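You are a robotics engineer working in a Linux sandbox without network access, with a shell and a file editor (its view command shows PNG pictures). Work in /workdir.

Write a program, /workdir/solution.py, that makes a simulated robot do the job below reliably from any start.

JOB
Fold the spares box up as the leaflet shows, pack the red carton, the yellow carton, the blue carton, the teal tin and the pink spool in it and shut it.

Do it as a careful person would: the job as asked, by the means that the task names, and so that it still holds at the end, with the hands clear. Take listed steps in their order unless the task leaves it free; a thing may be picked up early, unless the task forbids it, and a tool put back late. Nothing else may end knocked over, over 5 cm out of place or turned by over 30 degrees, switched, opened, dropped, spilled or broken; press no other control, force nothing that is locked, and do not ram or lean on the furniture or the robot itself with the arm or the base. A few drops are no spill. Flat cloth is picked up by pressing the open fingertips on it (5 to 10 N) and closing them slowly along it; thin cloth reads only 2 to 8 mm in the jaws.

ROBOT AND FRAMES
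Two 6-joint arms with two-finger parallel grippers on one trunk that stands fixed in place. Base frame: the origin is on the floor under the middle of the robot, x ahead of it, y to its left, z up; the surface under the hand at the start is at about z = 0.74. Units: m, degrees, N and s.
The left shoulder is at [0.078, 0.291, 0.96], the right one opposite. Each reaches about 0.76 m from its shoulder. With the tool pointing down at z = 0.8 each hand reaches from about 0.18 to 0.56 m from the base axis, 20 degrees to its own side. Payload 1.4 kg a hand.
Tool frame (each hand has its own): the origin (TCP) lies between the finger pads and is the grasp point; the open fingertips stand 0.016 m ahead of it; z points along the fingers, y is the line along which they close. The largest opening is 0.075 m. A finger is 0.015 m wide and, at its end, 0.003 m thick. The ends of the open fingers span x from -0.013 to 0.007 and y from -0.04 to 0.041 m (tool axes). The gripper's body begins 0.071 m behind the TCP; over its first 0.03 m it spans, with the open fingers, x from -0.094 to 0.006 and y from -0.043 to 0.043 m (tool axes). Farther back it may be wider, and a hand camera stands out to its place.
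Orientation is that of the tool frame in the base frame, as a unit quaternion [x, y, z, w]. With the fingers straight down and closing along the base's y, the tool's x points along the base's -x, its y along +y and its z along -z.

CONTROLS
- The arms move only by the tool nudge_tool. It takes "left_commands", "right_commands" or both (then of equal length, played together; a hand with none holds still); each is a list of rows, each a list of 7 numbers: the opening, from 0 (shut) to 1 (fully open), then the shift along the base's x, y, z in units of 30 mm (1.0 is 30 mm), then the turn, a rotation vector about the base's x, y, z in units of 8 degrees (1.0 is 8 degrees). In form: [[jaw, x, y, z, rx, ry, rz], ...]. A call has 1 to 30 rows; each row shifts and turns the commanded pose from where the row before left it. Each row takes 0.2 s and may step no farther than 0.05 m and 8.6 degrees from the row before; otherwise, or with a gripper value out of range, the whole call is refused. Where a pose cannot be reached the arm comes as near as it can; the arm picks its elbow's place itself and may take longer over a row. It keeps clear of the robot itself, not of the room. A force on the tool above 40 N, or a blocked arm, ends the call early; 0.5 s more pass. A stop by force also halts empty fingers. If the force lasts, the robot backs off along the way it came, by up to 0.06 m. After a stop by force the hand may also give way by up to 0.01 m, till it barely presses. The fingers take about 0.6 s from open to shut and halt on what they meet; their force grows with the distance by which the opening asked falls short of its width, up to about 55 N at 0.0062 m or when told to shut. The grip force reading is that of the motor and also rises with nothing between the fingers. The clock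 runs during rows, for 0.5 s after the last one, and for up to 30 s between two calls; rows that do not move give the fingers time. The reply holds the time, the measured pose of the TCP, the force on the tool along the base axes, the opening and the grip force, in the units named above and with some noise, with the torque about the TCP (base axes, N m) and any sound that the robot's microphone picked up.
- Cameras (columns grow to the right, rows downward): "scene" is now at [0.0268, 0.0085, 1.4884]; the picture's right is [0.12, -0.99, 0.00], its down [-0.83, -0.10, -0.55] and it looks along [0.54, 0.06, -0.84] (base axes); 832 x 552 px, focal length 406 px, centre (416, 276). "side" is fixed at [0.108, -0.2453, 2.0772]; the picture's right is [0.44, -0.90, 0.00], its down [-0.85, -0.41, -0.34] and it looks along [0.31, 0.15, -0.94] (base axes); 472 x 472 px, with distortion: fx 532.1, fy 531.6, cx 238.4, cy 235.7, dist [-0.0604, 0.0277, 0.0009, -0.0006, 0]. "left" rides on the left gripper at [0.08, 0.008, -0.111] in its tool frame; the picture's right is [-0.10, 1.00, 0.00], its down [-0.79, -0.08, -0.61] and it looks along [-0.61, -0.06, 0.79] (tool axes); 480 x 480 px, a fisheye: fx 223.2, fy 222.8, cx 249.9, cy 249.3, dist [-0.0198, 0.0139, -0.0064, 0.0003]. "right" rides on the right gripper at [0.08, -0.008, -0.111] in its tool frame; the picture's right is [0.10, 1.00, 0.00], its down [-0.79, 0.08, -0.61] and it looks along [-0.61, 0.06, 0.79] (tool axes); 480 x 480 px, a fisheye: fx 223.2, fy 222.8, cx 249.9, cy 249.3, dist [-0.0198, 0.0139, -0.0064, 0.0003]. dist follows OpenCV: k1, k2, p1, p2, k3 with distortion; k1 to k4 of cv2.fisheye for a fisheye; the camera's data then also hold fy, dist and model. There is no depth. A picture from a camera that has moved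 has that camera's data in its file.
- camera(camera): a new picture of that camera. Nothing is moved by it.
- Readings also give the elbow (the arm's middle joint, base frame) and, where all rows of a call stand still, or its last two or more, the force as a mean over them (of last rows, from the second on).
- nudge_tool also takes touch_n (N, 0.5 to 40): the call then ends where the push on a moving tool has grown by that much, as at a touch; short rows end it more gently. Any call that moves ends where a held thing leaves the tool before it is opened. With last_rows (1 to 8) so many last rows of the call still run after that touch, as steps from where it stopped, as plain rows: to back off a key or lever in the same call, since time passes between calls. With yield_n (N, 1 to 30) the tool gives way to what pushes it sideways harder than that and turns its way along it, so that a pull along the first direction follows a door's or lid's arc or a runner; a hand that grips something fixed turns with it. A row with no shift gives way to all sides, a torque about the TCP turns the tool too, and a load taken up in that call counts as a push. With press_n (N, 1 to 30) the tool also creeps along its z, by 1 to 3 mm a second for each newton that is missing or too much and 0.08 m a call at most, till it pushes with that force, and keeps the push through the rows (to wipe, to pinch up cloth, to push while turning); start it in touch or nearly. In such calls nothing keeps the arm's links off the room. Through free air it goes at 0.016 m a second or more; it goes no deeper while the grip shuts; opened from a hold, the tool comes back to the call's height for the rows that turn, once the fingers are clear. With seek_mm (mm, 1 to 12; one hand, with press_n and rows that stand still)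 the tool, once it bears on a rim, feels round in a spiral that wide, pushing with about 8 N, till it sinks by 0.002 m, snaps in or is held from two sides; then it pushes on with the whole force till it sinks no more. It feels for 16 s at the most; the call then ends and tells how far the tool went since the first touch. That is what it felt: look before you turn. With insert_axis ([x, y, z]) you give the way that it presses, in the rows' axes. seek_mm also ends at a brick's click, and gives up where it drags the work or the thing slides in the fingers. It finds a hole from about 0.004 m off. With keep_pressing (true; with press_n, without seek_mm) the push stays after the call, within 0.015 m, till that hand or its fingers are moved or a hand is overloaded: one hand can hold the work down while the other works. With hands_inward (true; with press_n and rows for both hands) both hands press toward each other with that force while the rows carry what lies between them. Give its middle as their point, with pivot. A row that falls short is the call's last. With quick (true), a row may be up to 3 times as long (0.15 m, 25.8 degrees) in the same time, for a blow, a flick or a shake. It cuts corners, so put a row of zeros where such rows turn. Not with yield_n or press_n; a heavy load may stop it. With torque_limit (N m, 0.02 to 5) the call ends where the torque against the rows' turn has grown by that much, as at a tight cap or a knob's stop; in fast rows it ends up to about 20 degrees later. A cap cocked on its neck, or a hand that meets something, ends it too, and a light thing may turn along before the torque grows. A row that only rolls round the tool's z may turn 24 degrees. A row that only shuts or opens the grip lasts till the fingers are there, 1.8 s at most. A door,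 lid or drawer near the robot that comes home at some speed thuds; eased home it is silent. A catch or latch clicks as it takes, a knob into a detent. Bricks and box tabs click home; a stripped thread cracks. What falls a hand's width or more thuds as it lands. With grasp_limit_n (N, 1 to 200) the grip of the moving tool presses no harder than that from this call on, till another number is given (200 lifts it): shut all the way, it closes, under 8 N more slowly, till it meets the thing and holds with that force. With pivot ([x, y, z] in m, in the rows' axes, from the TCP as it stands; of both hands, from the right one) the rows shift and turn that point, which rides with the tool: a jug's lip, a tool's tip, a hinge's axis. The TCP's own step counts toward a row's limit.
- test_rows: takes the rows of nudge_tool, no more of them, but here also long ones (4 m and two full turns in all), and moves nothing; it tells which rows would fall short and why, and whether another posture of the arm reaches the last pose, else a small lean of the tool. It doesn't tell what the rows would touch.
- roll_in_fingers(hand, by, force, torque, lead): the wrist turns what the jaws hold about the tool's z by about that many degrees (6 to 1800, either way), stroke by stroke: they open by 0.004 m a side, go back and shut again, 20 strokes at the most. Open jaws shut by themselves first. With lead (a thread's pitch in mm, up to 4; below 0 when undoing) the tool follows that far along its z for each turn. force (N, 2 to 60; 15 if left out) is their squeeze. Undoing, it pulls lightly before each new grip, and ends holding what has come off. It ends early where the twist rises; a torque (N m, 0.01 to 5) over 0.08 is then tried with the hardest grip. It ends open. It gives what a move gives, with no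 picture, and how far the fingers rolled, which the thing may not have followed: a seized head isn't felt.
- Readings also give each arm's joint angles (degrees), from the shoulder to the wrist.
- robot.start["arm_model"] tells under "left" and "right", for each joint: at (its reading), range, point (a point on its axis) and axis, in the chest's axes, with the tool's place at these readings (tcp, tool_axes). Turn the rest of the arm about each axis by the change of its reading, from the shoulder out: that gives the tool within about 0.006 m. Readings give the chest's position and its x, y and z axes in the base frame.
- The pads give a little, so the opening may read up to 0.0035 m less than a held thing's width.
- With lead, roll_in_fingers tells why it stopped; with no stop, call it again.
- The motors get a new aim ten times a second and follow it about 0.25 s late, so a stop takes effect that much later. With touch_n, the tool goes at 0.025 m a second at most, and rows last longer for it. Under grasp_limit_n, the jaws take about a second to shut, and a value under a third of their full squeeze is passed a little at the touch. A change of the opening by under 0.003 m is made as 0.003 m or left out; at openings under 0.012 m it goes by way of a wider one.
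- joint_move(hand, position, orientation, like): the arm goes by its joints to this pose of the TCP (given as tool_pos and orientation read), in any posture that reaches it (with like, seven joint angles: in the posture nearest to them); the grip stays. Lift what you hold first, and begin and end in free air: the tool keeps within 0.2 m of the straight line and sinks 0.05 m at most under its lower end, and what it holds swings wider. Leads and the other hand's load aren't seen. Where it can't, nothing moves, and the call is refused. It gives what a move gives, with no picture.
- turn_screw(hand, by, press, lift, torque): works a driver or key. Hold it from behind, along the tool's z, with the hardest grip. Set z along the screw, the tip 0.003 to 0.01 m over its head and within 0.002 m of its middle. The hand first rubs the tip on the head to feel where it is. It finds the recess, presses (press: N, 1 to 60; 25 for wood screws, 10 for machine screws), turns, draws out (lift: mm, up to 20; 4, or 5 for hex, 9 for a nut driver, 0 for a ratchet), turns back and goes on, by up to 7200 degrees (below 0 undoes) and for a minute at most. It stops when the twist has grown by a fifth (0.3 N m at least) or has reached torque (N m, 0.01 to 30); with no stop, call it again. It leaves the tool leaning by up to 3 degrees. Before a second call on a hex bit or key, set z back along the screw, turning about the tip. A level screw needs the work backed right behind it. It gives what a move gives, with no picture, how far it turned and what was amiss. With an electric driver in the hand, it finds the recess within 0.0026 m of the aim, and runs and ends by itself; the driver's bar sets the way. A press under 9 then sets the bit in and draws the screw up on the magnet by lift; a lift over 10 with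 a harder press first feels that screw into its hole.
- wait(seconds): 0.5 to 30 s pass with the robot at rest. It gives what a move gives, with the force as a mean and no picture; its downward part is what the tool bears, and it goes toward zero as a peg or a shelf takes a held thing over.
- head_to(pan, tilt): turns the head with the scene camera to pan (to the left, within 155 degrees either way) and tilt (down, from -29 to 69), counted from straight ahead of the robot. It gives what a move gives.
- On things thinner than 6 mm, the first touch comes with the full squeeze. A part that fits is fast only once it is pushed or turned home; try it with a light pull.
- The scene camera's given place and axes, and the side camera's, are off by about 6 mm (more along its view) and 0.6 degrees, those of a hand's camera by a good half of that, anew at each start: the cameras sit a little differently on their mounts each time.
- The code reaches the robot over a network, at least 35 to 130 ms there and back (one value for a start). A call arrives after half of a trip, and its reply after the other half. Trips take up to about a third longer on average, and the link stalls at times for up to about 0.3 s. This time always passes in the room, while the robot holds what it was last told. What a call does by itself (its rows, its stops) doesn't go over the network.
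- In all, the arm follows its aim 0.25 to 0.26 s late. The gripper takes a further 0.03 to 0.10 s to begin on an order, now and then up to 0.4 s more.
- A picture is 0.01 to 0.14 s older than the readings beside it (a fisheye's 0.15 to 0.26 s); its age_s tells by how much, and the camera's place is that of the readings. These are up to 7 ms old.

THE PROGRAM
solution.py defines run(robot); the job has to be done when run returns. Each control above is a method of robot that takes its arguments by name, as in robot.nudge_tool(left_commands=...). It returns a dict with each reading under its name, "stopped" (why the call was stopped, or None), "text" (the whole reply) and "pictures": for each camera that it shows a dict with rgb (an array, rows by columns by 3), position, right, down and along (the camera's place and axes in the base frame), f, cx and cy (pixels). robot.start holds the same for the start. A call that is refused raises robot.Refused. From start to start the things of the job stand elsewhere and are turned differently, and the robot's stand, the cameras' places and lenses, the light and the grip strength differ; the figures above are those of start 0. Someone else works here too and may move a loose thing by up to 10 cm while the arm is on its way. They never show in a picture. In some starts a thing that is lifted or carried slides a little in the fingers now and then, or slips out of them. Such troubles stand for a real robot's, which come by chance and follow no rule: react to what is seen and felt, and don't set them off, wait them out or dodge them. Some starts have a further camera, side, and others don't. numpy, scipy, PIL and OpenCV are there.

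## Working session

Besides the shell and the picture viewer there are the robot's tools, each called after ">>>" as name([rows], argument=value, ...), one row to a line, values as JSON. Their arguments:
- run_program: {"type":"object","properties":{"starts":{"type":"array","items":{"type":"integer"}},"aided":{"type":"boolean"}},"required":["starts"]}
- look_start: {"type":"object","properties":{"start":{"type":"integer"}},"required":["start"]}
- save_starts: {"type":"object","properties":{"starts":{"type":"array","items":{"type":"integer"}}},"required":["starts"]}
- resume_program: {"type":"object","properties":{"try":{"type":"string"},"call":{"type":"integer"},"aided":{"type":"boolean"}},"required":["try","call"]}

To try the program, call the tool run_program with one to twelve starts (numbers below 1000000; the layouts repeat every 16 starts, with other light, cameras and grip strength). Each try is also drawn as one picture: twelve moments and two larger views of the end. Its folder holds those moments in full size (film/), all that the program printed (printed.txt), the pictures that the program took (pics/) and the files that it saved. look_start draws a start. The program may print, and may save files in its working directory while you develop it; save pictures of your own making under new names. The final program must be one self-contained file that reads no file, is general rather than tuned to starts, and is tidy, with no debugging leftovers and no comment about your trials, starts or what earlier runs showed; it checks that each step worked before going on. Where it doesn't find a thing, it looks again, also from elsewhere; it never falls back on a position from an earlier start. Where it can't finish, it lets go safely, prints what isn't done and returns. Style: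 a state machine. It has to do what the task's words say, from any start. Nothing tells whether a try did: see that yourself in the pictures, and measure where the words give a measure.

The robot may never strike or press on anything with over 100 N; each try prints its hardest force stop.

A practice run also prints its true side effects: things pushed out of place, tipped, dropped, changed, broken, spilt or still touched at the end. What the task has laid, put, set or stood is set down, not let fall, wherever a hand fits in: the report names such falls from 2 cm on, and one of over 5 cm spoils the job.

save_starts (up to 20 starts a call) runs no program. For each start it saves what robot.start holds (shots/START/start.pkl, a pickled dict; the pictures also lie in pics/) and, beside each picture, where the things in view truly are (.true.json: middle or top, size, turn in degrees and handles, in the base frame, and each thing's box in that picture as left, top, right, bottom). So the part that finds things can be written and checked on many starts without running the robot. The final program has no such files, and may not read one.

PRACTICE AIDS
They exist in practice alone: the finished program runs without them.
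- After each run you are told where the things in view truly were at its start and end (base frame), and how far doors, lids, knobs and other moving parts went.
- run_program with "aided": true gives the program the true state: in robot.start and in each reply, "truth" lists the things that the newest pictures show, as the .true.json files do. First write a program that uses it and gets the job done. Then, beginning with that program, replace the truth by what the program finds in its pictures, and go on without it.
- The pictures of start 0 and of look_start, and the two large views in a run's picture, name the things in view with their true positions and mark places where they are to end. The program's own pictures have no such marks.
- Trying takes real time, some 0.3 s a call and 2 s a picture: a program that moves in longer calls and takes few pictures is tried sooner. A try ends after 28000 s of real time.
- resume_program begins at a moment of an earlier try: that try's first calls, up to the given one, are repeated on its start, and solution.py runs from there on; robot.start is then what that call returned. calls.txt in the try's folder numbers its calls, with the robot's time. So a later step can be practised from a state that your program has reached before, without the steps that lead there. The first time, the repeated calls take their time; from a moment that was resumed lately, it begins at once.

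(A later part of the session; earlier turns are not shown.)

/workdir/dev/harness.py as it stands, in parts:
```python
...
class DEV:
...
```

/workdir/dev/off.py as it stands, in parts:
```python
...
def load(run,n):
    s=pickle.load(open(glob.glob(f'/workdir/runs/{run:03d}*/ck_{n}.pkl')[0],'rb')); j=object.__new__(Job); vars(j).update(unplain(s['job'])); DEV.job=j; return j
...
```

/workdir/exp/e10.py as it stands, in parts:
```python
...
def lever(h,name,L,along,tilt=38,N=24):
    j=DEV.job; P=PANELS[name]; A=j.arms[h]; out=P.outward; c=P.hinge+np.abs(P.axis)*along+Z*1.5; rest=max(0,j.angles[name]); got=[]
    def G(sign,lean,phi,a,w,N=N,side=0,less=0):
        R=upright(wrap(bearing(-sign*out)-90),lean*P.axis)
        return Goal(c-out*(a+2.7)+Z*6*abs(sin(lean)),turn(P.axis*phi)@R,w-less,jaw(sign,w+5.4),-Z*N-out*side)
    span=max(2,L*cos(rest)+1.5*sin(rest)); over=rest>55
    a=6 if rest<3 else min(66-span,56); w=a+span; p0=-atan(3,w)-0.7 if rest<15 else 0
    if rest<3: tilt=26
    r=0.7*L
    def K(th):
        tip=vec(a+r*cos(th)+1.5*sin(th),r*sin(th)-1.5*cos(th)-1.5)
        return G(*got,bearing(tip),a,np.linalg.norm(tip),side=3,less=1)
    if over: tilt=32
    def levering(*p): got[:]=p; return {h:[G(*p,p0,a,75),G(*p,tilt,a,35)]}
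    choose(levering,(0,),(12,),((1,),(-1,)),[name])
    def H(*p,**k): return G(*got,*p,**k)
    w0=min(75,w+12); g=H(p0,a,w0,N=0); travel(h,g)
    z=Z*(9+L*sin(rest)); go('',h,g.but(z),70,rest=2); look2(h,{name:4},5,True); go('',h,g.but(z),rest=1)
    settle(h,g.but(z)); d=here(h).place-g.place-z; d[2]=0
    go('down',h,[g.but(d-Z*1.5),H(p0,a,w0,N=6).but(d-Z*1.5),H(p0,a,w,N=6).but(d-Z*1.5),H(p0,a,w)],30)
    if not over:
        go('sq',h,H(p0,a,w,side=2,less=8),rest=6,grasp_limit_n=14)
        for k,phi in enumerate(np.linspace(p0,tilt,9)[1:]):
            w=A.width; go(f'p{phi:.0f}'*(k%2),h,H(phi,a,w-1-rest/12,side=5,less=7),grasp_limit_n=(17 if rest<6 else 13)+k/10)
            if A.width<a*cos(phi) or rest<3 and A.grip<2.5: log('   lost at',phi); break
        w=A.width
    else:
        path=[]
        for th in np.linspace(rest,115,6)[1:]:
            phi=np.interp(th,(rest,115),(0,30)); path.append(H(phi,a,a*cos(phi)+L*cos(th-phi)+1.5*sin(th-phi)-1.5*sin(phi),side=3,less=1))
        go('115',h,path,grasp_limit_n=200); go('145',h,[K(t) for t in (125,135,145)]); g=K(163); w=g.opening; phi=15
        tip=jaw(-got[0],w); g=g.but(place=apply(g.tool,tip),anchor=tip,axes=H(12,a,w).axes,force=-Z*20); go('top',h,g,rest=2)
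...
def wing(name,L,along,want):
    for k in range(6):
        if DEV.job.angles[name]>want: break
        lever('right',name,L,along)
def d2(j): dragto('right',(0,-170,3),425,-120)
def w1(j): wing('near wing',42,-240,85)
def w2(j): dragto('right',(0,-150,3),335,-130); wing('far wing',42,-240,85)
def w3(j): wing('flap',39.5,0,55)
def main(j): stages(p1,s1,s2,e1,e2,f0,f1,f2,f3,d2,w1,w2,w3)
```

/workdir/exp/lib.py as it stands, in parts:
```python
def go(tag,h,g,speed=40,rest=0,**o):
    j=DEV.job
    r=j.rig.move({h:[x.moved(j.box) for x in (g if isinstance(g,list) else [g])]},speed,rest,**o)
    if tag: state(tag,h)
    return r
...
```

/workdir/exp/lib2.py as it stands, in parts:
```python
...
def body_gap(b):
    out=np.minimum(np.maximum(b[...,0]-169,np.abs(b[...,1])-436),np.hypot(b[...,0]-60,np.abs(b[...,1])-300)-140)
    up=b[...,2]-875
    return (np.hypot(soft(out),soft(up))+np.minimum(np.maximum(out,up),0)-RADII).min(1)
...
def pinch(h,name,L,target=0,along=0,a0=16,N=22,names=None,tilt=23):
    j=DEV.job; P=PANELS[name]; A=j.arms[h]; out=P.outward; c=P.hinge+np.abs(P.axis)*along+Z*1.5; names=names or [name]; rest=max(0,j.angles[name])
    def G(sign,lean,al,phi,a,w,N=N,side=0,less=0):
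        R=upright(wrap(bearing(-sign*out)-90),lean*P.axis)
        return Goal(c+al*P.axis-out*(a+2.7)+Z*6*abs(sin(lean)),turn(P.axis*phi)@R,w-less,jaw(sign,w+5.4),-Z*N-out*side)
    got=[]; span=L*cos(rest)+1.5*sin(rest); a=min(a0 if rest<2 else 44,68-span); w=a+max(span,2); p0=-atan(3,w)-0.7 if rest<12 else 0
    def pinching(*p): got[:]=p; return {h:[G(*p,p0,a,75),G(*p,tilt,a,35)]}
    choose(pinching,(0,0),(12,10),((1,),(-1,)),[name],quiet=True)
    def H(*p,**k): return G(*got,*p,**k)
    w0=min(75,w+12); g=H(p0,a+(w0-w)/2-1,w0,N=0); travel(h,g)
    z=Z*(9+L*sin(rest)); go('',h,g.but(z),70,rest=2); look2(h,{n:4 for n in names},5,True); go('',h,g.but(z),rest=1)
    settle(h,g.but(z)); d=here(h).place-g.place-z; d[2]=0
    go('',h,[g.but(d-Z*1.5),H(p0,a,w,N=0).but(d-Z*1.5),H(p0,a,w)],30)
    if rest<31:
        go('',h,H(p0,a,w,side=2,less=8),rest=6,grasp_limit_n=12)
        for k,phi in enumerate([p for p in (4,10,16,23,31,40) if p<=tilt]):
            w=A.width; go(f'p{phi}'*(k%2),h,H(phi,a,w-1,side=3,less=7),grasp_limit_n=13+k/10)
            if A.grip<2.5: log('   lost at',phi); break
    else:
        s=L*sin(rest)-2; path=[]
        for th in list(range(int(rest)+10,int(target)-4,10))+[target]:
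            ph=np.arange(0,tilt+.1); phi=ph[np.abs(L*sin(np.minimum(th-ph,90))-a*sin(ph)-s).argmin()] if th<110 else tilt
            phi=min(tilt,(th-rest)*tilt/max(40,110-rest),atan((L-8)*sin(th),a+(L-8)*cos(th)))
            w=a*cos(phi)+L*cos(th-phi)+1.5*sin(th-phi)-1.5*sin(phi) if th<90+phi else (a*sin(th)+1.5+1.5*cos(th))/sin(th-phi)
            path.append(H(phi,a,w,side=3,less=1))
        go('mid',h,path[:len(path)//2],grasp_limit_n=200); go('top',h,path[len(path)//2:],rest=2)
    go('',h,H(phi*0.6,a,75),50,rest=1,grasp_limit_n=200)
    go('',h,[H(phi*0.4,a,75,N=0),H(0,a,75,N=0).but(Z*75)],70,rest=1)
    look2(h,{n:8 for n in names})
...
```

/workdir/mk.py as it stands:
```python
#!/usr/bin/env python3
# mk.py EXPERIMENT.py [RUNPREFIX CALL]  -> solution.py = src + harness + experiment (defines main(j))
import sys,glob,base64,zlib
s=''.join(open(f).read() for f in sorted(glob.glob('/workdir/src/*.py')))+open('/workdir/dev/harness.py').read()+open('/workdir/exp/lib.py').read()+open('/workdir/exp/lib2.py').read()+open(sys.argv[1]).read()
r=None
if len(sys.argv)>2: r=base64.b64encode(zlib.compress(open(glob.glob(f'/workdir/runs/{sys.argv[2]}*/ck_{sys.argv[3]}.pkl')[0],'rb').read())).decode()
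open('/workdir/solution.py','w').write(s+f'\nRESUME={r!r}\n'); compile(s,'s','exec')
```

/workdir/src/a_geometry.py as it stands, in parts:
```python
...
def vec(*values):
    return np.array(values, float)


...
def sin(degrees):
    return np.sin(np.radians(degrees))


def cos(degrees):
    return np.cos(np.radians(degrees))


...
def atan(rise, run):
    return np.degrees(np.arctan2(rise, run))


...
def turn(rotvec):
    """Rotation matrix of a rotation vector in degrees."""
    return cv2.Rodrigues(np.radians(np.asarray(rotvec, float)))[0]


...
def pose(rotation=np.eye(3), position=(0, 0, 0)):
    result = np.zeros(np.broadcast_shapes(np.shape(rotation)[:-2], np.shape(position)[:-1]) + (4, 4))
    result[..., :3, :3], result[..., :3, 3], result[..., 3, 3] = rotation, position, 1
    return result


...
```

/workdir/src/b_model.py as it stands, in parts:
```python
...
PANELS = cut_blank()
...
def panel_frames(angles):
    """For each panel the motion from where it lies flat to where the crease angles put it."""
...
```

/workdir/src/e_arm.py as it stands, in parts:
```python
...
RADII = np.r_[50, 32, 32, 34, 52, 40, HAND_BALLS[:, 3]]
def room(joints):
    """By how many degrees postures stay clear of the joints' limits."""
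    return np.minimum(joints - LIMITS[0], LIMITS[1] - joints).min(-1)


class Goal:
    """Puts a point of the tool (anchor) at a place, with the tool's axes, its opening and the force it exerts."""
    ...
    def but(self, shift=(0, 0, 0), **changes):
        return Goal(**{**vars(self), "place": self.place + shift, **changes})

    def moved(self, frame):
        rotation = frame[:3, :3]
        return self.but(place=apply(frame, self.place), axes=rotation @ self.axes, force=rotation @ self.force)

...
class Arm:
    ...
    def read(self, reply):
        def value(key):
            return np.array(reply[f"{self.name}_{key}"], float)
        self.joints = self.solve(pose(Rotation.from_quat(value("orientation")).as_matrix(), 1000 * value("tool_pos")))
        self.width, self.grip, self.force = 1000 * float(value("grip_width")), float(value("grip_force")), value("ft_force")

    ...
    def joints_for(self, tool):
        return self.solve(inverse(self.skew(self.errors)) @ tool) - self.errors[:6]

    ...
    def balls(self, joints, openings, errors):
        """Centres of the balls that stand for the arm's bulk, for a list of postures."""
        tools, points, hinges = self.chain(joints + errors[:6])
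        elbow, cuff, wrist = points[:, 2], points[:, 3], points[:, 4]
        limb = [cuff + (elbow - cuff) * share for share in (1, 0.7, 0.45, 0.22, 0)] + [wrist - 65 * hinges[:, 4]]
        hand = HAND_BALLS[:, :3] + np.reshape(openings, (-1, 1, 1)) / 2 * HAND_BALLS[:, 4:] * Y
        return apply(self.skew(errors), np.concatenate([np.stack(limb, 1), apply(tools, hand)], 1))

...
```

>>> resume_program(try="052_start11", call=314, aided=true)

```text
start 11: the program ran to its end; ended at 1267 s after 295 calls; force stops 0; side effects: none; picture: runs/055_start11/film.png
truly, at the start (base frame, m): spares box middle [0.439, -0.161, 0.741], turned -179.0 degrees; red carton middle [0.283, 0.11, 0.751], turned -91.0 degrees; spares box inside top [0.439, -0.163, 0.743], turned -179.0 degrees; yellow carton middle [0.372, 0.09, 0.751], turned -105.0 degrees; blue carton middle [0.527, 0.086, 0.751], turned -97.0 degrees; teal tin middle [0.365, 0.164, 0.751], turned -97.0 degrees; pink spool middle [0.477, 0.172, 0.748], turned -100.0 degrees; spares box right side middle [0.313, -0.163, 0.741], turned to 0.0 degrees (shut 90.0, open 0.0); spares box right back ear middle [0.316, -0.279, 0.741], turned to 0.0 degrees (shut 90.0, open 0.0); spares box right front ear middle [0.311, -0.046, 0.741], turned to -0.0 degrees (shut 90.0, open 0.0); spares box back wall middle [0.442, -0.277, 0.741], turned to -0.0 degrees (shut 90.0, open 0.0); spares box front wall middle [0.437, -0.045, 0.741], turned to -0.0 degrees (shut 90.0, open 0.0); spares box wall top middle [0.437, -0.017, 0.741], turned to -0.0 degrees (shut 90.0, open 0.0); spares box inner wall middle [0.436, 0.011, 0.741], turned to 0.0 degrees (shut 90.0, open 0.0); spares box left side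 middle [0.566, -0.159, 0.741], turned to 0.0 degrees (shut 90.0, open 0.0); spares box left back ear middle [0.568, -0.274, 0.741], turned to 0.0 degrees (shut 90.0, open 0.0)
truly, at the end (base frame, m): spares box middle [0.307, -0.1, 0.742], turned -175.0 degrees; red carton middle [0.283, 0.11, 0.751], turned -91.0 degrees; spares box inside top [0.307, -0.102, 0.743], turned -175.0 degrees; yellow carton middle [0.372, 0.09, 0.751], turned -105.0 degrees; blue carton middle [0.527, 0.086, 0.751], turned -97.0 degrees; teal tin middle [0.365, 0.164, 0.751], turned -97.0 degrees; pink spool middle [0.477, 0.172, 0.748], turned -100.0 degrees; spares box lid flap middle [0.335, -0.424, 0.759], turned to 57.5 degrees (shut 90.0, open 0.0); spares box lid middle [0.327, -0.327, 0.741], turned to 0.0 degrees (shut 90.0, open 0.0); spares box right lid wing middle [0.22, -0.339, 0.757], turned to 54.9 degrees (shut 90.0, open 0.0); spares box left lid wing middle [0.443, -0.32, 0.742], turned to 1.0 degrees (shut 90.0, open 0.0); spares box back wall middle [0.317, -0.216, 0.742], turned to -0.0 degrees (shut 90.0, open 0.0); spares box right back ear middle [0.241, -0.197, 0.766], turned to 85.5 degrees (shut 90.0, open 0.0); spares box left back ear middle [0.389, -0.184, 0.766], turned to 85.2 degrees (shut 90.0, open 0.0); spares box right side middle [0.206, -0.109, 0.766], turned to 90.0 degrees (shut 90.0, open 0.0); spares box left side middle [0.408, -0.092, 0.766], turned to 89.9 degrees (shut 90.0, open 0.0)
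truly, parts that move: spares box right side turns from 90 (shut) to 0 (open) degrees: 0 at the start, 0 to 90 on the way, 90 at the end; spares box right back ear turns from 90 (shut) to 0 (open) degrees: 0 at the start, 0 to 86.1 on the way, 85.5 at the end; spares box right front ear turns from 90 (shut) to 0 (open) degrees: -0 at the start, -0 to -0 on the way, -0 at the end; spares box back wall turns from 90 (shut) to 0 (open) degrees: -0 at the start, -0.1 to -0 on the way, -0 at the end; spares box front wall turns from 90 (shut) to 0 (open) degrees: -0 at the start, -0 to -0 on the way, -0 at the end; spares box wall top turns from 90 (shut) to 0 (open) degrees: -0 at the start, -0 to -0 on the way, -0 at the end; spares box inner wall turns from 90 (shut) to 0 (open) degrees: 0 at the start, 0 to 0 on the way, 0 at the end; spares box left side turns from 90 (shut) to 0 (open) degrees: 0 at the start, 0 to 90 on the way, 89.9 at the end
```

```bash
cd /workdir && ./lq
```

```text
== 055_start11
  plan dragging 0.0 () [1 0 0] {}
317 hold R[   0.  -170.6    1.5] F[0 -2 12] w72.2 g0 box[382 -224 0] 1
318 drag R[ 30.8 -67.5   1.5] F[-2 -5 11] w68.8 g0 box[388 -153 0] 7
  look 1 98 0.77 [5 -29 -31 0 0 0] 
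CHECKPOINT 321 d2 t=781
  plan levering 0.4 (1,) [-10] {}
328 down R[ -95.  -246.8    0.4] F[1 0 24] w48.2 g1 box[388 -154 0] 7
329 sq R[ -92.  -245.8    0.9] F[-2 0 21] w43.2 g13 box[388 -154 0] 7
331 p3 R[ -94.4 -244.3    1.2] F[-4 -1 23] w40.6 g14 Wn=8 box[388 -154 0] 7
333 p11 R[ -95.3 -244.     1.2] F[-6 1 20] w39.2 g14 Wn=16 box[388 -154 0] 7
335 p18 R[ -95.5 -243.8    1.1] F[-6 1 21] w38.0 g14 Wn=23 box[388 -154 0] 7
337 p26 R[ -95.2 -243.4    1.1] F[-6 2 20] w37.2 g15 Wn=30 box[388 -154 0] 7
  look 4 65 0.82 [0 -4 0 0 0 -1] Wn 20(8)
  plan levering 0.0 (1,) [-2] {}
347 down R[ -79.  -242.9   -0.8] F[2 0 20] w66.7 g2 Wn=8 box[387 -154 0] 7
348 sq R[ -74.8 -243.6    0.1] F[1 0 20] w62.6 g9 Wn=8 box[387 -154 0] 7
350 p7 R[ -73.4 -241.8    0.6] F[-6 1 19] w61.2 g10 Wn=25 box[387 -154 0] 7
352 p17 R[ -74.1 -241.3    0.1] F[-4 1 20] w55.9 g8 Wn=40 box[387 -154 0] 7
354 p28 R[ -81.4 -241.3   -1.4] F[-7 1 19] w41.4 g6 Wn=44 box[389 -153 0] 7
356 p38 R[ -86.  -240.8    0.1] F[-10 2 19] w37.0 g15 Wn=53 box[390 -153 0] 8
  look 7 60 0.88 [1 6 0 0 0 -1] Wn 33(25)
  plan levering 0.0 (1,) [0] {}
366 down R[ -76.  -241.3   -0.4] F[0 0 20] w66.0 g0 Wn=25 box[394 -153 0] 8
367 sq R[ -72.7 -242.3   -0. ] F[1 -1 20] w59.9 g10 Wn=25 box[393 -153 0] 8
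369 p10 R[ -75.1 -240.8    0.6] F[-4 1 21] w54.7 g8 Wn=41 box[393 -153 0] 8
371 p19 R[ -81.6 -239.8   -0.3] F[-2 -3 20] w43.2 g8 Wn=52 box[394 -153 0] 8
373 p28 R[ -89.5 -239.1    0.6] F[-8 1 20] w35.6 g12 Wn=57 box[395 -152 0] 8
375 p38 R[ -87.8 -239.     0.5] F[-10 0 21] w35.0 g10 Wn=67 box[395 -152 0] 9
  look 10 60 0.87 [1 8 -1 0 0 -1] Wn 42(35)
  plan levering 0.1 (1,) [5] {}
385 down R[ -75.2 -240.3   -1. ] F[1 -1 20] w65.9 g1 Wn=35 box[402 -151 0] 9
386 sq R[ -70.1 -240.7   -0.1] F[1 0 20] w58.6 g7 Wn=37 box[401 -152 0] 9
388 p10 R[ -67.3 -239.9   -0.2] F[-3 0 21] w35.8 g1 Wn=83 box[401 -152 0] 9
   lost at 14.25
  look 13 52 0.83 [0 0 -1 0 0 -1] Wn 56(51)
  plan levering 0.2 (1,) [8] {}
400 down R[ -65.1 -240.3   -1.1] F[0 0 20] w66.2 g0 Wn=51 box[400 -152 0] 8
401 sq R[ -60.7 -241.2   -0.4] F[2 1 20] w58.6 g2 Wn=59 box[400 -152 0] 8
403 p10 R[ -56.3 -240.3    0.4] F[-7 0 21] w37.0 g9 Wn=101 box[400 -152 0] 8
   lost at 9.5
  look 16 52 0.85 [-1 -1 -2 0 0 -1] Wn 59(53)
  plan levering 0.2 (1,) [8] {}
414 down R[ -64.8 -240.7   -1.2] F[3 0 21] w66.5 g1 Wn=53 box[399 -153 0] 8
415 sq R[ -59.1 -241.2    0. ] F[0 -1 20] w58.2 g0 Wn=60 box[399 -153 0] 8
417 p10 R[ -56.1 -239.7    0.3] F[-5 0 19] w37.0 g11 Wn=102 box[399 -153 0] 8
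   lost at 9.5
  look 19 51 0.84 [0 -1 -1 0 0 -1] Wn 60(55)
CHECKPOINT 421 w1 t=960
  plan dragging 0.3 () [-4 -4 1] {'rcard': 0.7}
424 hold R[  -0.3 -153.9    2.1] F[1 -1 12] w68.6 g0 Wn=55 box[399 -153 0] 8
425 drag R[ -81.8 -115.8    2. ] F[5 -3 11] w68.8 g0 Wn=55 box[343 -133 0] 6
  look 21 95 0.71 [-2 14 -4 0 0 -1] 
  plan levering 0.0 (1,) [0] {}
434 down R[  92.9 -240.1   -1.6] F[0 2 21] w48.4 g0 Wn=55 box[342 -133 0] 6
435 sq R[  88.6 -240.1   -1.3] F[2 0 21] w42.7 g16 Wn=55 box[342 -133 0] 6
437 p3 R[  88.3 -240.7   -2.9] F[9 0 20] w40.6 g15 Wf=9 Wn=55 box[342 -133 0] 6
439 p11 R[  80.7 -241.    -4.2] F[7 -1 19] w32.3 g0 Wn=55 box[338 -133 0] 6
   lost at 10.861832812501325
  look 24 63 0.71 [0 -5 0 0 0 -1] Wf 0(0)
  plan levering 0.0 (1,) [0] {}
449 down R[  94.4 -240.9   -1.3] F[2 1 22] w47.6 g0 Wn=55 box[336 -134 0] 6
450 sq R[  89.3 -241.1   -1.3] F[2 2 21] w41.3 g0 Wn=55 box[336 -134 0] 6
452 p3 R[  88.3 -241.8   -2.9] F[7 1 20] w40.6 g16 Wf=8 Wn=55 box[336 -134 0] 6
454 p11 R[  81.2 -241.7   -3.9] F[8 0 19] w32.2 g0 Wn=55 box[332 -134 0] 6
   lost at 10.861927706780026
  look 27 68 0.77 [0 -5 -1 0 0 -1] Wf -0(0)
  plan levering 0.0 (1,) [0] {}
464 down R[  92.5 -241.2   -1.2] F[0 0 21] w47.8 g0 Wn=55 box[330 -134 0] 6
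465 sq R[  87.8 -241.1   -1.6] F[2 1 22] w43.0 g16 Wn=55 box[330 -134 0] 6
467 p3 R[  86.4 -242.1   -2.9] F[7 2 20] w42.6 g14 Wf=8 Wn=55 box[330 -134 0] 6
469 p11 R[  82.6 -242.    -3.6] F[8 -1 18] w41.3 g15 Wf=15 Wn=55 box[326 -135 0] 6
   lost at 14.64644578008502
  look 30 63 0.72 [0 -5 0 0 0 -1] Wf -1(0)
  plan levering 0.0 (1,) [0] {}
480 down R[  94.3 -240.6   -1.1] F[2 -1 21] w47.8 g0 Wn=55 box[324 -135 0] 6
481 sq R[  87.6 -241.2   -1.8] F[3 0 21] w41.6 g0 Wn=55 box[324 -135 0] 6
483 p3 R[  87.6 -241.9   -2.5] F[8 0 19] w40.8 g16 Wf=8 Wn=55 box[324 -135 0] 6
485 p11 R[  79.4 -242.2   -3.7] F[7 -3 18] w32.2 g0 Wn=55 box[318 -137 0] 7
   lost at 10.862017837892829
  look 33 69 0.78 [0 -6 -1 0 0 -1] Wf -0(0)
  plan levering 0.0 (1,) [0] {}
496 down R[  93.1 -240.6   -1.3] F[1 2 21] w47.5 g0 Wn=55 box[316 -137 0] 7
497 sq R[  86.9 -240.4   -1.8] F[3 1 22] w42.2 g16 Wn=55 box[316 -137 0] 7
499 p3 R[  87.  -241.4   -2.6] F[9 1 19] w42.0 g14 Wf=9 Wn=55 box[316 -137 0] 7
501 p11 R[  83.4 -241.5   -3.2] F[8 0 19] w41.2 g14 Wf=15 Wn=55 box[313 -138 0] 7
   lost at 14.64651337841962
  look 36 65 0.71 [1 -6 -1 0 0 -1] Wf 0(1)
  plan levering 0.0 (1,) [0] {}
512 down R[  95.2 -241.7   -1.3] F[0 2 21] w48.2 g0 Wn=55 box[310 -139 0] 7
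513 sq R[  88.1 -241.    -1.7] F[2 0 22] w40.6 g8 Wn=55 box[310 -139 0] 7
515 p3 R[  88.8 -241.8   -2.5] F[8 0 20] w40.1 g15 Wf=9 Wn=55 box[310 -139 0] 7
517 p11 R[  81.5 -241.9   -3.8] F[7 1 18] w31.0 g0 Wf=1 Wn=55 box[305 -140 0] 7
   lost at 10.862330753014817
  look 39 68 0.77 [0 -7 -1 0 0 -1] Wf 3(1)
CHECKPOINT 521 w2 t=1134
  plan levering 0.0 (1,) [0] {}
528 down R[   1.4 -310.5    0. ] F[1 1 22] w45.5 g1 Wf=1 Wn=55 box[303 -142 0] 7
529 sq R[   1.  -307.9    0.1] F[2 0 21] w41.2 g8 Wf=1 Wn=55 box[303 -142 0] 7
531 p3 R[  -1.6 -306.4   -0.8] F[2 -6 22] w40.8 g15 Wf=1 Fl=8 Wn=55 box[303 -142 0] 7
533 p11 R[  -3.  -305.9   -0.9] F[1 -5 19] w40.4 g16 Wf=1 Fl=15 Wn=55 box[303 -142 0] 7
535 p18 R[  -3.4 -307.8   -1.5] F[2 -7 21] w37.8 g14 Wf=1 Fl=22 Wn=55 box[303 -141 0] 7
537 p26 R[  -3.9 -307.8   -1.5] F[0 -7 20] w37.7 g16 Wf=1 Fl=30 Wn=55 box[303 -141 0] 7
  look 42 72 0.76 [0 0 -2 0 0 -1] Fl 8(10)
  plan levering 0.0 (1,) [-3] {}
547 down R[   0.1 -289.4    0.4] F[0 1 22] w65.6 g0 Wf=1 Fl=10 Wn=55 box[303 -142 0] 7
548 sq R[   0.5 -287.2    0.2] F[1 -1 20] w62.9 g13 Wf=1 Fl=10 Wn=55 box[303 -142 0] 7
550 p7 R[  -1.6 -285.2   -0.4] F[2 -4 21] w61.3 g14 Wf=1 Fl=26 Wn=55 box[303 -142 0] 7
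552 p17 R[  -2.8 -287.    -1. ] F[2 -5 19] w55.6 g9 Wf=1 Fl=42 Wn=55 box[303 -142 0] 7
554 p28 R[  -2.9 -289.    -2.1] F[1 -9 17] w41.5 g7 Wf=1 Fl=47 Wn=55 box[304 -131 0] 7
556 p38 R[  -2.1 -286.7   -0.8] F[1 -8 20] w37.0 g12 Wf=1 Fl=52 Wn=55 box[305 -120 0] 6
  look 45 77 0.75 [-2 6 20 0 0 -1] Fl 25(23)
  plan levering 0.1 (1,) [-5] {}
567 down R[   0.6 -285.6    0.4] F[0 1 22] w66.0 g0 Wf=1 Fl=23 Wn=55 box[305 -121 0] 6
568 sq R[   0.9 -283.9    0.5] F[1 -1 22] w63.1 g10 Wf=1 Fl=24 Wn=55 box[305 -121 0] 6
570 p10 R[  -0.6 -284.6   -0.2] F[1 -5 20] w58.3 g10 Wf=1 Fl=40 Wn=55 box[305 -121 0] 6
572 p19 R[  -0.4 -288.9   -0.5] F[1 -7 18] w49.4 g8 Wf=1 Fl=55 Wn=55 box[305 -120 0] 6
574 p28 R[  -0.4 -289.2   -0.7] F[-1 -9 19] w35.3 g14 Wf=1 Fl=54 Wn=55 box[306 -103 0] 5
576 p38 R[  -0.4 -287.3    0.4] F[0 -8 20] w35.0 g13 Wf=1 Fl=63 Wn=55 box[307 -99 0] 5
  look 48 74 0.74 [-2 6 20 0 0 -1] Fl 33(32)
  plan levering 0.1 (1,) [-4] {}
587 down R[   0.6 -284.     0.7] F[0 1 21] w66.0 g0 Wf=1 Fl=32 Wn=55 box[307 -99 0] 5
588 sq R[   0.8 -282.5    0.7] F[0 0 20] w61.4 g9 Wf=1 Fl=33 Wn=55 box[307 -99 0] 5
590 p10 R[   0.5 -279.7   -0.3] F[0 -4 20] w42.8 g0 Wf=1 Fl=74 Wn=55 box[307 -99 0] 5
592 p19 R[   0.3 -280.8   -0.9] F[0 -6 19] w24.1 g2 Wf=1 Fl=110 Wn=55 box[307 -99 0] 5
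   lost at 19.0
  look 51 79 0.76 [0 0 -2 0 0 -1] Fl 54(54)
  plan levering 0.1 (1,) [-4] {}
602 down R[   1.1 -274.     0.7] F[1 1 21] w65.6 g0 Wf=1 Fl=54 Wn=55 box[307 -100 0] 5
603 sq R[   1.  -269.1    0.7] F[1 0 20] w57.1 g1 Wf=1 Fl=64 Wn=55 box[307 -100 0] 5
605 p10 R[   0.9 -269.2    0.2] F[0 -5 20] w37.4 g11 Wf=1 Fl=113 Wn=55 box[307 -100 0] 5
   lost at 9.5
  look 54 77 0.71 [0 0 -3 0 0 -1] Fl 57(58)
CHECKPOINT 609 w3 t=1266
```

```bash
cd /workdir
python3 - <<'E'
s=open('exp/e10.py').read()
s=s.replace("over=rest>55","over=rest>48").replace("side=5,less=7)","side=2.5 if rest<6 else 4,less=7)").replace("side=2,less=8","side=0,less=8")
s=s.replace("go('down',h,[g.but(d-Z*1.5)","go('',h,[g.but(d-Z*1.5)").replace("go('sq',h,H(p0","go('',h,H(p0").replace("f'p{phi:.0f}'*(k%2)","f'p{phi:.0f}'*(k==3)")
s=s.replace("((1,),(-1,)),[name])\n    def H","((1,),(-1,)),[name],quiet=True)\n    def H").replace("p0=-atan(3,w)-0.7 if rest<15","p0=-atan(3,w)-2 if rest<15")
s=s.replace("def w2(j): dragto","def w1b(j): wing('near wing',42,-240,85)\ndef w2(j): dragto").replace("w1,w2,w3)","w1,w1b,w2,w3)").replace("39.5,0,55)","39.5,0,48)")
open('exp/e10.py','w').write(s)
E
./mk.py exp/e10.py 055 421
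```

```text
(no output)
```

>>> resume_program(try="055_start11", call=421, aided=true)

```text
start 11: the program ran to its end; ended at 984 s after 11 calls; force stops 1, the hardest at 41 N; side effects: spares lid is still touched; spares right dust is still touched; picture: runs/056_start11/film.png
truly, at the start (base frame, m): spares box middle [0.439, -0.161, 0.741], turned -179.0 degrees; red carton middle [0.283, 0.11, 0.751], turned -91.0 degrees; spares box inside top [0.439, -0.163, 0.743], turned -179.0 degrees; yellow carton middle [0.372, 0.09, 0.751], turned -105.0 degrees; blue carton middle [0.527, 0.086, 0.751], turned -97.0 degrees; teal tin middle [0.365, 0.164, 0.751], turned -97.0 degrees; pink spool middle [0.477, 0.172, 0.748], turned -100.0 degrees; spares box right side middle [0.313, -0.163, 0.741], turned to 0.0 degrees (shut 90.0, open 0.0); spares box right back ear middle [0.316, -0.279, 0.741], turned to 0.0 degrees (shut 90.0, open 0.0); spares box right front ear middle [0.311, -0.046, 0.741], turned to -0.0 degrees (shut 90.0, open 0.0); spares box back wall middle [0.442, -0.277, 0.741], turned to -0.0 degrees (shut 90.0, open 0.0); spares box front wall middle [0.437, -0.045, 0.741], turned to -0.0 degrees (shut 90.0, open 0.0); spares box wall top middle [0.437, -0.017, 0.741], turned to -0.0 degrees (shut 90.0, open 0.0); spares box inner wall middle [0.436, 0.011, 0.741], turned to 0.0 degrees (shut 90.0, open 0.0); spares box left side middle [0.566, -0.159, 0.741], turned to 0.0 degrees (shut 90.0, open 0.0); spares box left back ear middle [0.568, -0.274, 0.741], turned to 0.0 degrees (shut 90.0, open 0.0)
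truly, at the end (base frame, m): spares box middle [0.401, -0.153, 0.742], turned -171.0 degrees; red carton middle [0.283, 0.11, 0.751], turned -91.0 degrees; spares box inside top [0.401, -0.154, 0.743], turned -171.0 degrees; yellow carton middle [0.372, 0.09, 0.751], turned -105.0 degrees; blue carton middle [0.527, 0.086, 0.751], turned -97.0 degrees; teal tin middle [0.365, 0.164, 0.751], turned -97.0 degrees; pink spool middle [0.477, 0.172, 0.748], turned -100.0 degrees; spares box right lid wing middle [0.351, -0.394, 0.758], turned to 122.0 degrees (shut 90.0, open 0.0); spares box lid middle [0.436, -0.377, 0.741], turned to 0.0 degrees (shut 90.0, open 0.0); spares box lid flap middle [0.453, -0.482, 0.742], turned to 0.1 degrees (shut 90.0, open 0.0); spares box back wall middle [0.419, -0.268, 0.742], turned to -0.0 degrees (shut 90.0, open 0.0); spares box right back ear middle [0.342, -0.253, 0.766], turned to 86.0 degrees (shut 90.0, open 0.0); spares box left lid wing middle [0.551, -0.362, 0.742], turned to 0.1 degrees (shut 90.0, open 0.0); spares box left back ear middle [0.488, -0.23, 0.766], turned to 85.7 degrees (shut 90.0, open 0.0); spares box right side middle [0.3, -0.169, 0.766], turned to 90.0 degrees (shut 90.0, open 0.0); spares box left side middle [0.501, -0.137, 0.766], turned to 89.9 degrees (shut 90.0, open 0.0)
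truly, parts that move: spares box right side turns from 90 (shut) to 0 (open) degrees: 0 at the start, 0 to 90 on the way, 90 at the end; spares box right back ear turns from 90 (shut) to 0 (open) degrees: 0 at the start, 0 to 86.1 on the way, 86 at the end; spares box right front ear turns from 90 (shut) to 0 (open) degrees: -0 at the start, -0 to -0 on the way, -0 at the end; spares box back wall turns from 90 (shut) to 0 (open) degrees: -0 at the start, -0.1 to -0 on the way, -0 at the end; spares box front wall turns from 90 (shut) to 0 (open) degrees: -0 at the start, -0 to -0 on the way, -0 at the end; spares box wall top turns from 90 (shut) to 0 (open) degrees: -0 at the start, -0 to -0 on the way, -0 at the end; spares box inner wall turns from 90 (shut) to 0 (open) degrees: 0 at the start, 0 to 0 on the way, 0 at the end; spares box left side turns from 90 (shut) to 0 (open) degrees: 0 at the start, 0 to 90 on the way, 89.9 at the end
```

```bash
cd /workdir && ./lq
```

```text
== 056_start11
430 115 R[ -54.8 -240.4   -1.3] F[-3 2 21] w38.8 g0 Wn=112 box[398 -154 0] 8
   ! 431 ['stopped in row 17 (right hand): the force on the tool passed its limit at 41 N (the readings are from after the stop); the commanded pose is now the m']
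   ! 432 []
play:729 < play:825 < move:693 < go:853 < lever:1218 < wing:1227 < w1b:1230 < stages:870 < main:1233 Trouble('stopped in row 17 (right hand): the force on the tool passed its limit at 41 N (the readings are from after the stop); the commanded pose is now the measured one')
```

```bash
cd /workdir && python3 - <<'E'
s=open('exp/e10.py').read()
s=s.replace("lever('right',name,L,along)","lever('right',name,L,along,N=14 if DEV.job.angles[name]>30 else 22)")
open('exp/e10.py','w').write(s)
import json,glob,numpy as np
acc={}
for s in range(16):
    T={}
    for f in glob.glob(f'/workdir/shots/{s}/pics/*.true.json'):
        for t in json.load(open(f))['things']: T[t['name']]=t
    b=T['spares box']
    for n,t in T.items():
        if 'pivot' in t and 'spares box lid flap' in T:
            d=np.array(b['centre'])-T['spares box lid flap']['centre']; v=d[:2]/np.linalg.norm(d[:2]); R=np.array([[v[1],-v[0]],v])
            acc.setdefault(n,[]).append(np.concatenate([R@(np.array(p)-b['centre'])[:2]*1000 for p in (t['pivot'],t['centre'],t.get('handles',[b['centre']])[0])]))
for n,a in acc.items(): print(n,len(a),np.round(np.mean(a,0),1))
E
./mk.py exp/e10.py 055 421
```

```text
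(no output)
```

>>> resume_program(try="055_start11", call=421, aided=true)

```text
start 11: the program ran to its end; ended at 1371 s after 232 calls; force stops 0; side effects: none; picture: runs/057_start11/film.png
truly, at the start (base frame, m): spares box middle [0.439, -0.161, 0.741], turned -179.0 degrees; red carton middle [0.283, 0.11, 0.751], turned -91.0 degrees; spares box inside top [0.439, -0.163, 0.743], turned -179.0 degrees; yellow carton middle [0.372, 0.09, 0.751], turned -105.0 degrees; blue carton middle [0.527, 0.086, 0.751], turned -97.0 degrees; teal tin middle [0.365, 0.164, 0.751], turned -97.0 degrees; pink spool middle [0.477, 0.172, 0.748], turned -100.0 degrees; spares box right side middle [0.313, -0.163, 0.741], turned to 0.0 degrees (shut 90.0, open 0.0); spares box right back ear middle [0.316, -0.279, 0.741], turned to 0.0 degrees (shut 90.0, open 0.0); spares box right front ear middle [0.311, -0.046, 0.741], turned to -0.0 degrees (shut 90.0, open 0.0); spares box back wall middle [0.442, -0.277, 0.741], turned to -0.0 degrees (shut 90.0, open 0.0); spares box front wall middle [0.437, -0.045, 0.741], turned to -0.0 degrees (shut 90.0, open 0.0); spares box wall top middle [0.437, -0.017, 0.741], turned to -0.0 degrees (shut 90.0, open 0.0); spares box inner wall middle [0.436, 0.011, 0.741], turned to 0.0 degrees (shut 90.0, open 0.0); spares box left side middle [0.566, -0.159, 0.741], turned to 0.0 degrees (shut 90.0, open 0.0); spares box left back ear middle [0.568, -0.274, 0.741], turned to 0.0 degrees (shut 90.0, open 0.0)
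truly, at the end (base frame, m): spares box middle [0.273, -0.084, 0.742], turned 178.0 degrees; red carton middle [0.283, 0.11, 0.751], turned -91.0 degrees; spares box inside top [0.273, -0.086, 0.743], turned 178.0 degrees; yellow carton middle [0.372, 0.09, 0.751], turned -105.0 degrees; blue carton middle [0.527, 0.086, 0.751], turned -97.0 degrees; teal tin middle [0.365, 0.164, 0.751], turned -97.0 degrees; pink spool middle [0.477, 0.172, 0.748], turned -100.0 degrees; spares box lid flap middle [0.264, -0.411, 0.757], turned to 50.0 degrees (shut 90.0, open 0.0); spares box lid middle [0.267, -0.311, 0.741], turned to 0.1 degrees (shut 90.0, open 0.0); spares box right lid wing middle [0.169, -0.312, 0.761], turned to 86.9 degrees (shut 90.0, open 0.0); spares box left lid wing middle [0.382, -0.318, 0.748], turned to 20.4 degrees (shut 90.0, open 0.0); spares box back wall middle [0.27, -0.2, 0.742], turned to -0.1 degrees (shut 90.0, open 0.0); spares box left back ear middle [0.345, -0.177, 0.766], turned to 85.2 degrees (shut 90.0, open 0.0); spares box right back ear middle [0.197, -0.172, 0.766], turned to 85.5 degrees (shut 90.0, open 0.0); spares box left side middle [0.375, -0.087, 0.766], turned to 89.9 degrees (shut 90.0, open 0.0); spares box right side middle [0.172, -0.081, 0.766], turned to 90.0 degrees (shut 90.0, open 0.0)
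truly, parts that move: spares box right side turns from 90 (shut) to 0 (open) degrees: 0 at the start, 0 to 90 on the way, 90 at the end; spares box right back ear turns from 90 (shut) to 0 (open) degrees: 0 at the start, 0 to 86 on the way, 85.5 at the end; spares box right front ear turns from 90 (shut) to 0 (open) degrees: -0 at the start, -0 to -0 on the way, -0 at the end; spares box back wall turns from 90 (shut) to 0 (open) degrees: -0 at the start, -0.1 to -0 on the way, -0.1 at the end; spares box front wall turns from 90 (shut) to 0 (open) degrees: -0 at the start, -0 to -0 on the way, -0 at the end; spares box wall top turns from 90 (shut) to 0 (open) degrees: -0 at the start, -0 to -0 on the way, -0 at the end; spares box inner wall turns from 90 (shut) to 0 (open) degrees: 0 at the start, 0 to 0 on the way, 0 at the end; spares box left side turns from 90 (shut) to 0 (open) degrees: 0 at the start, 0 to 90 on the way, 89.9 at the end
```

```bash
cd /workdir && ./lq
```

```text
== 057_start11
430 115 R[ -58.9 -240.     1.4] F[-5 1 11] w40.2 g0 Wn=106 box[398 -154 0] 8
431 145 R[ -36.7 -248.9   -0.9] F[-13 5 22] w21.8 g0 Wn=140 box[411 -158 0] 10
433 top R[ -61.8 -250.9   10.5] F[3 -1 18] w17.0 g18 Wn=145 box[411 -158 0] 10
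  look 2 58 0.91 [1 11 -6 0 0 0] Wn 88(87)
CHECKPOINT 439 w1b t=1008
  plan dragging 0.0 () [11 -2 0] {}
442 hold R[  -0.7 -153.1    1.6] F[2 -2 13] w70.7 g0 Wn=87 box[410 -157 0] 9
443 drag R[ -87.6 -110.     1.5] F[6 -1 11] w70.8 g0 Wn=87 box[347 -136 0] 7
  look 4 96 0.75 [-3 16 -9 0 0 -1] 
458 p10 R[  91.  -240.8   -2.6] F[7 -1 16] w37.8 g15 Wf=15 Wn=87 box[347 -136 0] 7
   lost at 18.105916406250664
  look 7 58 0.67 [0 -7 1 0 0 0] Wf 5(4)
476 p17 R[  70.2 -240.3   -3.9] F[8 0 14] w40.6 g0 Wf=5 Wn=87 box[335 -136 0] 6
   lost at 32.67467972468752
  look 10 57 0.75 [-1 -12 3 0 0 0] Wf 8(5)
495 p17 R[  71.2 -240.8   -3.6] F[7 0 16] w40.1 g0 Wf=6 Wn=87 box[322 -134 0] 5
   lost at 32.67467972468752
  look 13 57 0.73 [-1 -13 2 0 0 0] Wf 8(6)
514 p17 R[  67.2 -248.8   -3. ] F[6 1 16] w45.8 g9 Wf=23 Wn=87 box[307 -134 0] 3
   lost at 38.0
  look 16 41 0.87 [-2 -13 3 0 0 0] Wf 7(8)
534 p17 R[  66.5 -248.8   -2.4] F[7 -1 16] w46.3 g8 Wf=24 Wn=87 box[292 -132 0] 1
   lost at 38.0
  look 19 40 0.89 [-2 -16 5 0 0 0] Wf 15(9)
554 p17 R[  72.7 -251.5   -1.6] F[6 0 17] w46.9 g8 Wf=32 Wn=87 box[280 -131 0] -1
  look 22 50 0.86 [0 -23 -2 0 0 0] Wf 15(20)
CHECKPOINT 562 w2 t=1232
574 p10 R[   3.9 -312.8    2.6] F[0 -4 20] w36.6 g14 Wf=20 Fl=15 Wn=87 box[264 -135 0] -2
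  look 25 76 0.82 [-1 4 -2 0 0 -1] Fl 9(8)
594 p17 R[   3.2 -294.2    2.2] F[-1 -6 19] w51.1 g9 Wf=20 Fl=39 Wn=87 box[264 -136 0] -2
  look 28 69 0.78 [-1 5 13 0 0 -1] Fl 26(23)
614 p19 R[   4.5 -291.9    1.8] F[-2 -5 15] w45.4 g6 Wf=20 Fl=53 Wn=87 box[268 -120 0] -2
  look 31 71 0.82 [0 4 15 0 0 -2] Fl 34(32)
634 p19 R[   5.2 -284.5    2.5] F[1 -5 11] w20.5 g0 Wf=20 Fl=81 Wn=87 box[273 -85 0] -2
   lost at 19.0
  look 34 67 0.80 [0 3 19 0 0 -1] Fl 39(39)
   lost at 14.25
  look 37 78 0.80 [0 1 -2 0 0 -1] Fl 50(50)
CHECKPOINT 653 w3 t=1371
```

```bash
cd /workdir
cat > dev/t18.py <<'E'
exec(open('/workdir/dev/off.py').read())
j=load(52,314); rnd=np.random.default_rng(0)
for A in j.arms.values(): A.errors*=0
TH=np.array([0,30,60,90,120,140,157.])
def table(name,b):
    su=np.sign(PANELS[name].corners[0,0]); out=[]; keys=[]
    for flip in (1,-1):
        for gam in range(-10,131,10):
            t=Y*cos(gam)-su*X*sin(gam); R=np.array([np.cross(flip*Z,t),flip*Z,t]).T
            p=vec(su*122,np.interp(gam,(20,70),(-272,-250)),1.5)
            out.append([Goal(p,R).moved(panel_frames({'back':b,name:th})[name]).tool for th in TH]); keys.append((flip,gam))
    return np.array(out),keys
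for b in (25,46,70):
  tabs={n:table(n,b) for n in ('near wing','far wing')}
  print('back',b)
  for yaw in (-90,-60,-30,0,30,60,90,120):
    row=''
    for x,y in ((320,-120),(320,-220),(400,-120),(400,-220),(480,-170)):
        box=pose(turn(Z*yaw),(x,y,740))
        for n,(T,keys) in tabs.items():
            ok=[]
            for h,A in j.arms.items():
                q=A.joints_for(box@T).reshape(-1,6); B=A.balls(q,np.full(len(q),20),A.errors)
                ok.append(((room(q)>7)&(q[:,3]<78)&(body_gap(B)>12)&((B[...,2]-RADII).min(1)>752)).reshape(T.shape[:2]))
            ok=np.vstack(ok); rest=0; top=0; hs=''
            for k in range(3):
                i=np.searchsorted(TH,rest,'right')-1
                reach=np.where(ok[:,i],TH[np.minimum(i+np.cumprod(ok[:,i:],1).sum(1)-1,6)],0)
                if reach.max()<=top: break
                top=reach.max(); rest=.62*(top-15.5); best=reach==top; hs+='B' if best[:len(keys)].any() and best[len(keys):].any() else 'LR'[int(best.argmax()>=len(keys))]
            row+='%4d%-3s'%(top,hs)
        row+='|'
    print('%4d'%yaw,row)
E
python3 dev/t18.py
```

```text
back 25
 -90    0      0   |   0      0   |   0      0   |   0      0   |   0      0   |
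 -60    0      0   |   0      0   |   0      0   |   0     90R  |   0      0   |
 -30    0      0   |   0      0   |   0     60R  |   0      0   |   0     60R  |
   0    0      0   |   0      0   |   0      0   |   0      0   |  90R     0   |
  30    0      0   |   0      0   | 120RR    0   |   0      0   |  90R     0   |
  60    0      0   |   0      0   |   0      0   |   0      0   |   0      0   |
  90    0      0   |   0      0   |   0      0   |   0      0   |   0      0   |
 120    0    157LR |   0    157LR |   0     60L  |   0     60L  |   0     60L  |
back 46
 -90    0      0   |   0      0   |   0      0   |   0      0   | 157R   157R  |
 -60    0      0   |   0      0   |   0    157R  |   0    140R  |   0    157R  |
 -30    0    157RRR|   0     60R  |   0    140RR |   0     90R  | 157RR   90R  |
   0    0     30R  | 120R     0   | 157R     0   | 120RR    0   |  90R     0   |
  30  120RR    0   |   0      0   |  90R     0   | 120R     0   |  90R     0   |
  60    0      0   |   0      0   |   0      0   |   0      0   |   0      0   |
  90    0    157LLR|   0     90L  |   0    157LLR|   0      0   |   0      0   |
 120    0     90L  |   0    157LR |   0    157LR |   0     60L  |   0     60L  |
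back 70
 -90  157RL  157R  | 157R   157R  | 157RL  157R  | 157R   157R  | 157R   157R  |
 -60  157R   157R  | 157R   157R  | 157R   157R  | 157R   157R  | 157R   157R  |
 -30  157R   157RR |  60R   157RR | 157R   140R  | 157RR  120R  | 157RR  120R  |
   0  157RR   90R  | 157R    60R  | 157RR   60R  | 140R     0   | 120R     0   |
  30  157R     0   | 120R     0   |  90R     0   | 120R     0   |  90R     0   |
  60  120R     0   |   0      0   | 120R     0   |   0      0   | 120R     0   |
  90    0    157LR |   0     90L  |   0    157LR |   0     90L  |   0      0   |
 120    0     90L  |   0     60L  |   0     90L  |   0     60L  |   0    140LR |
```

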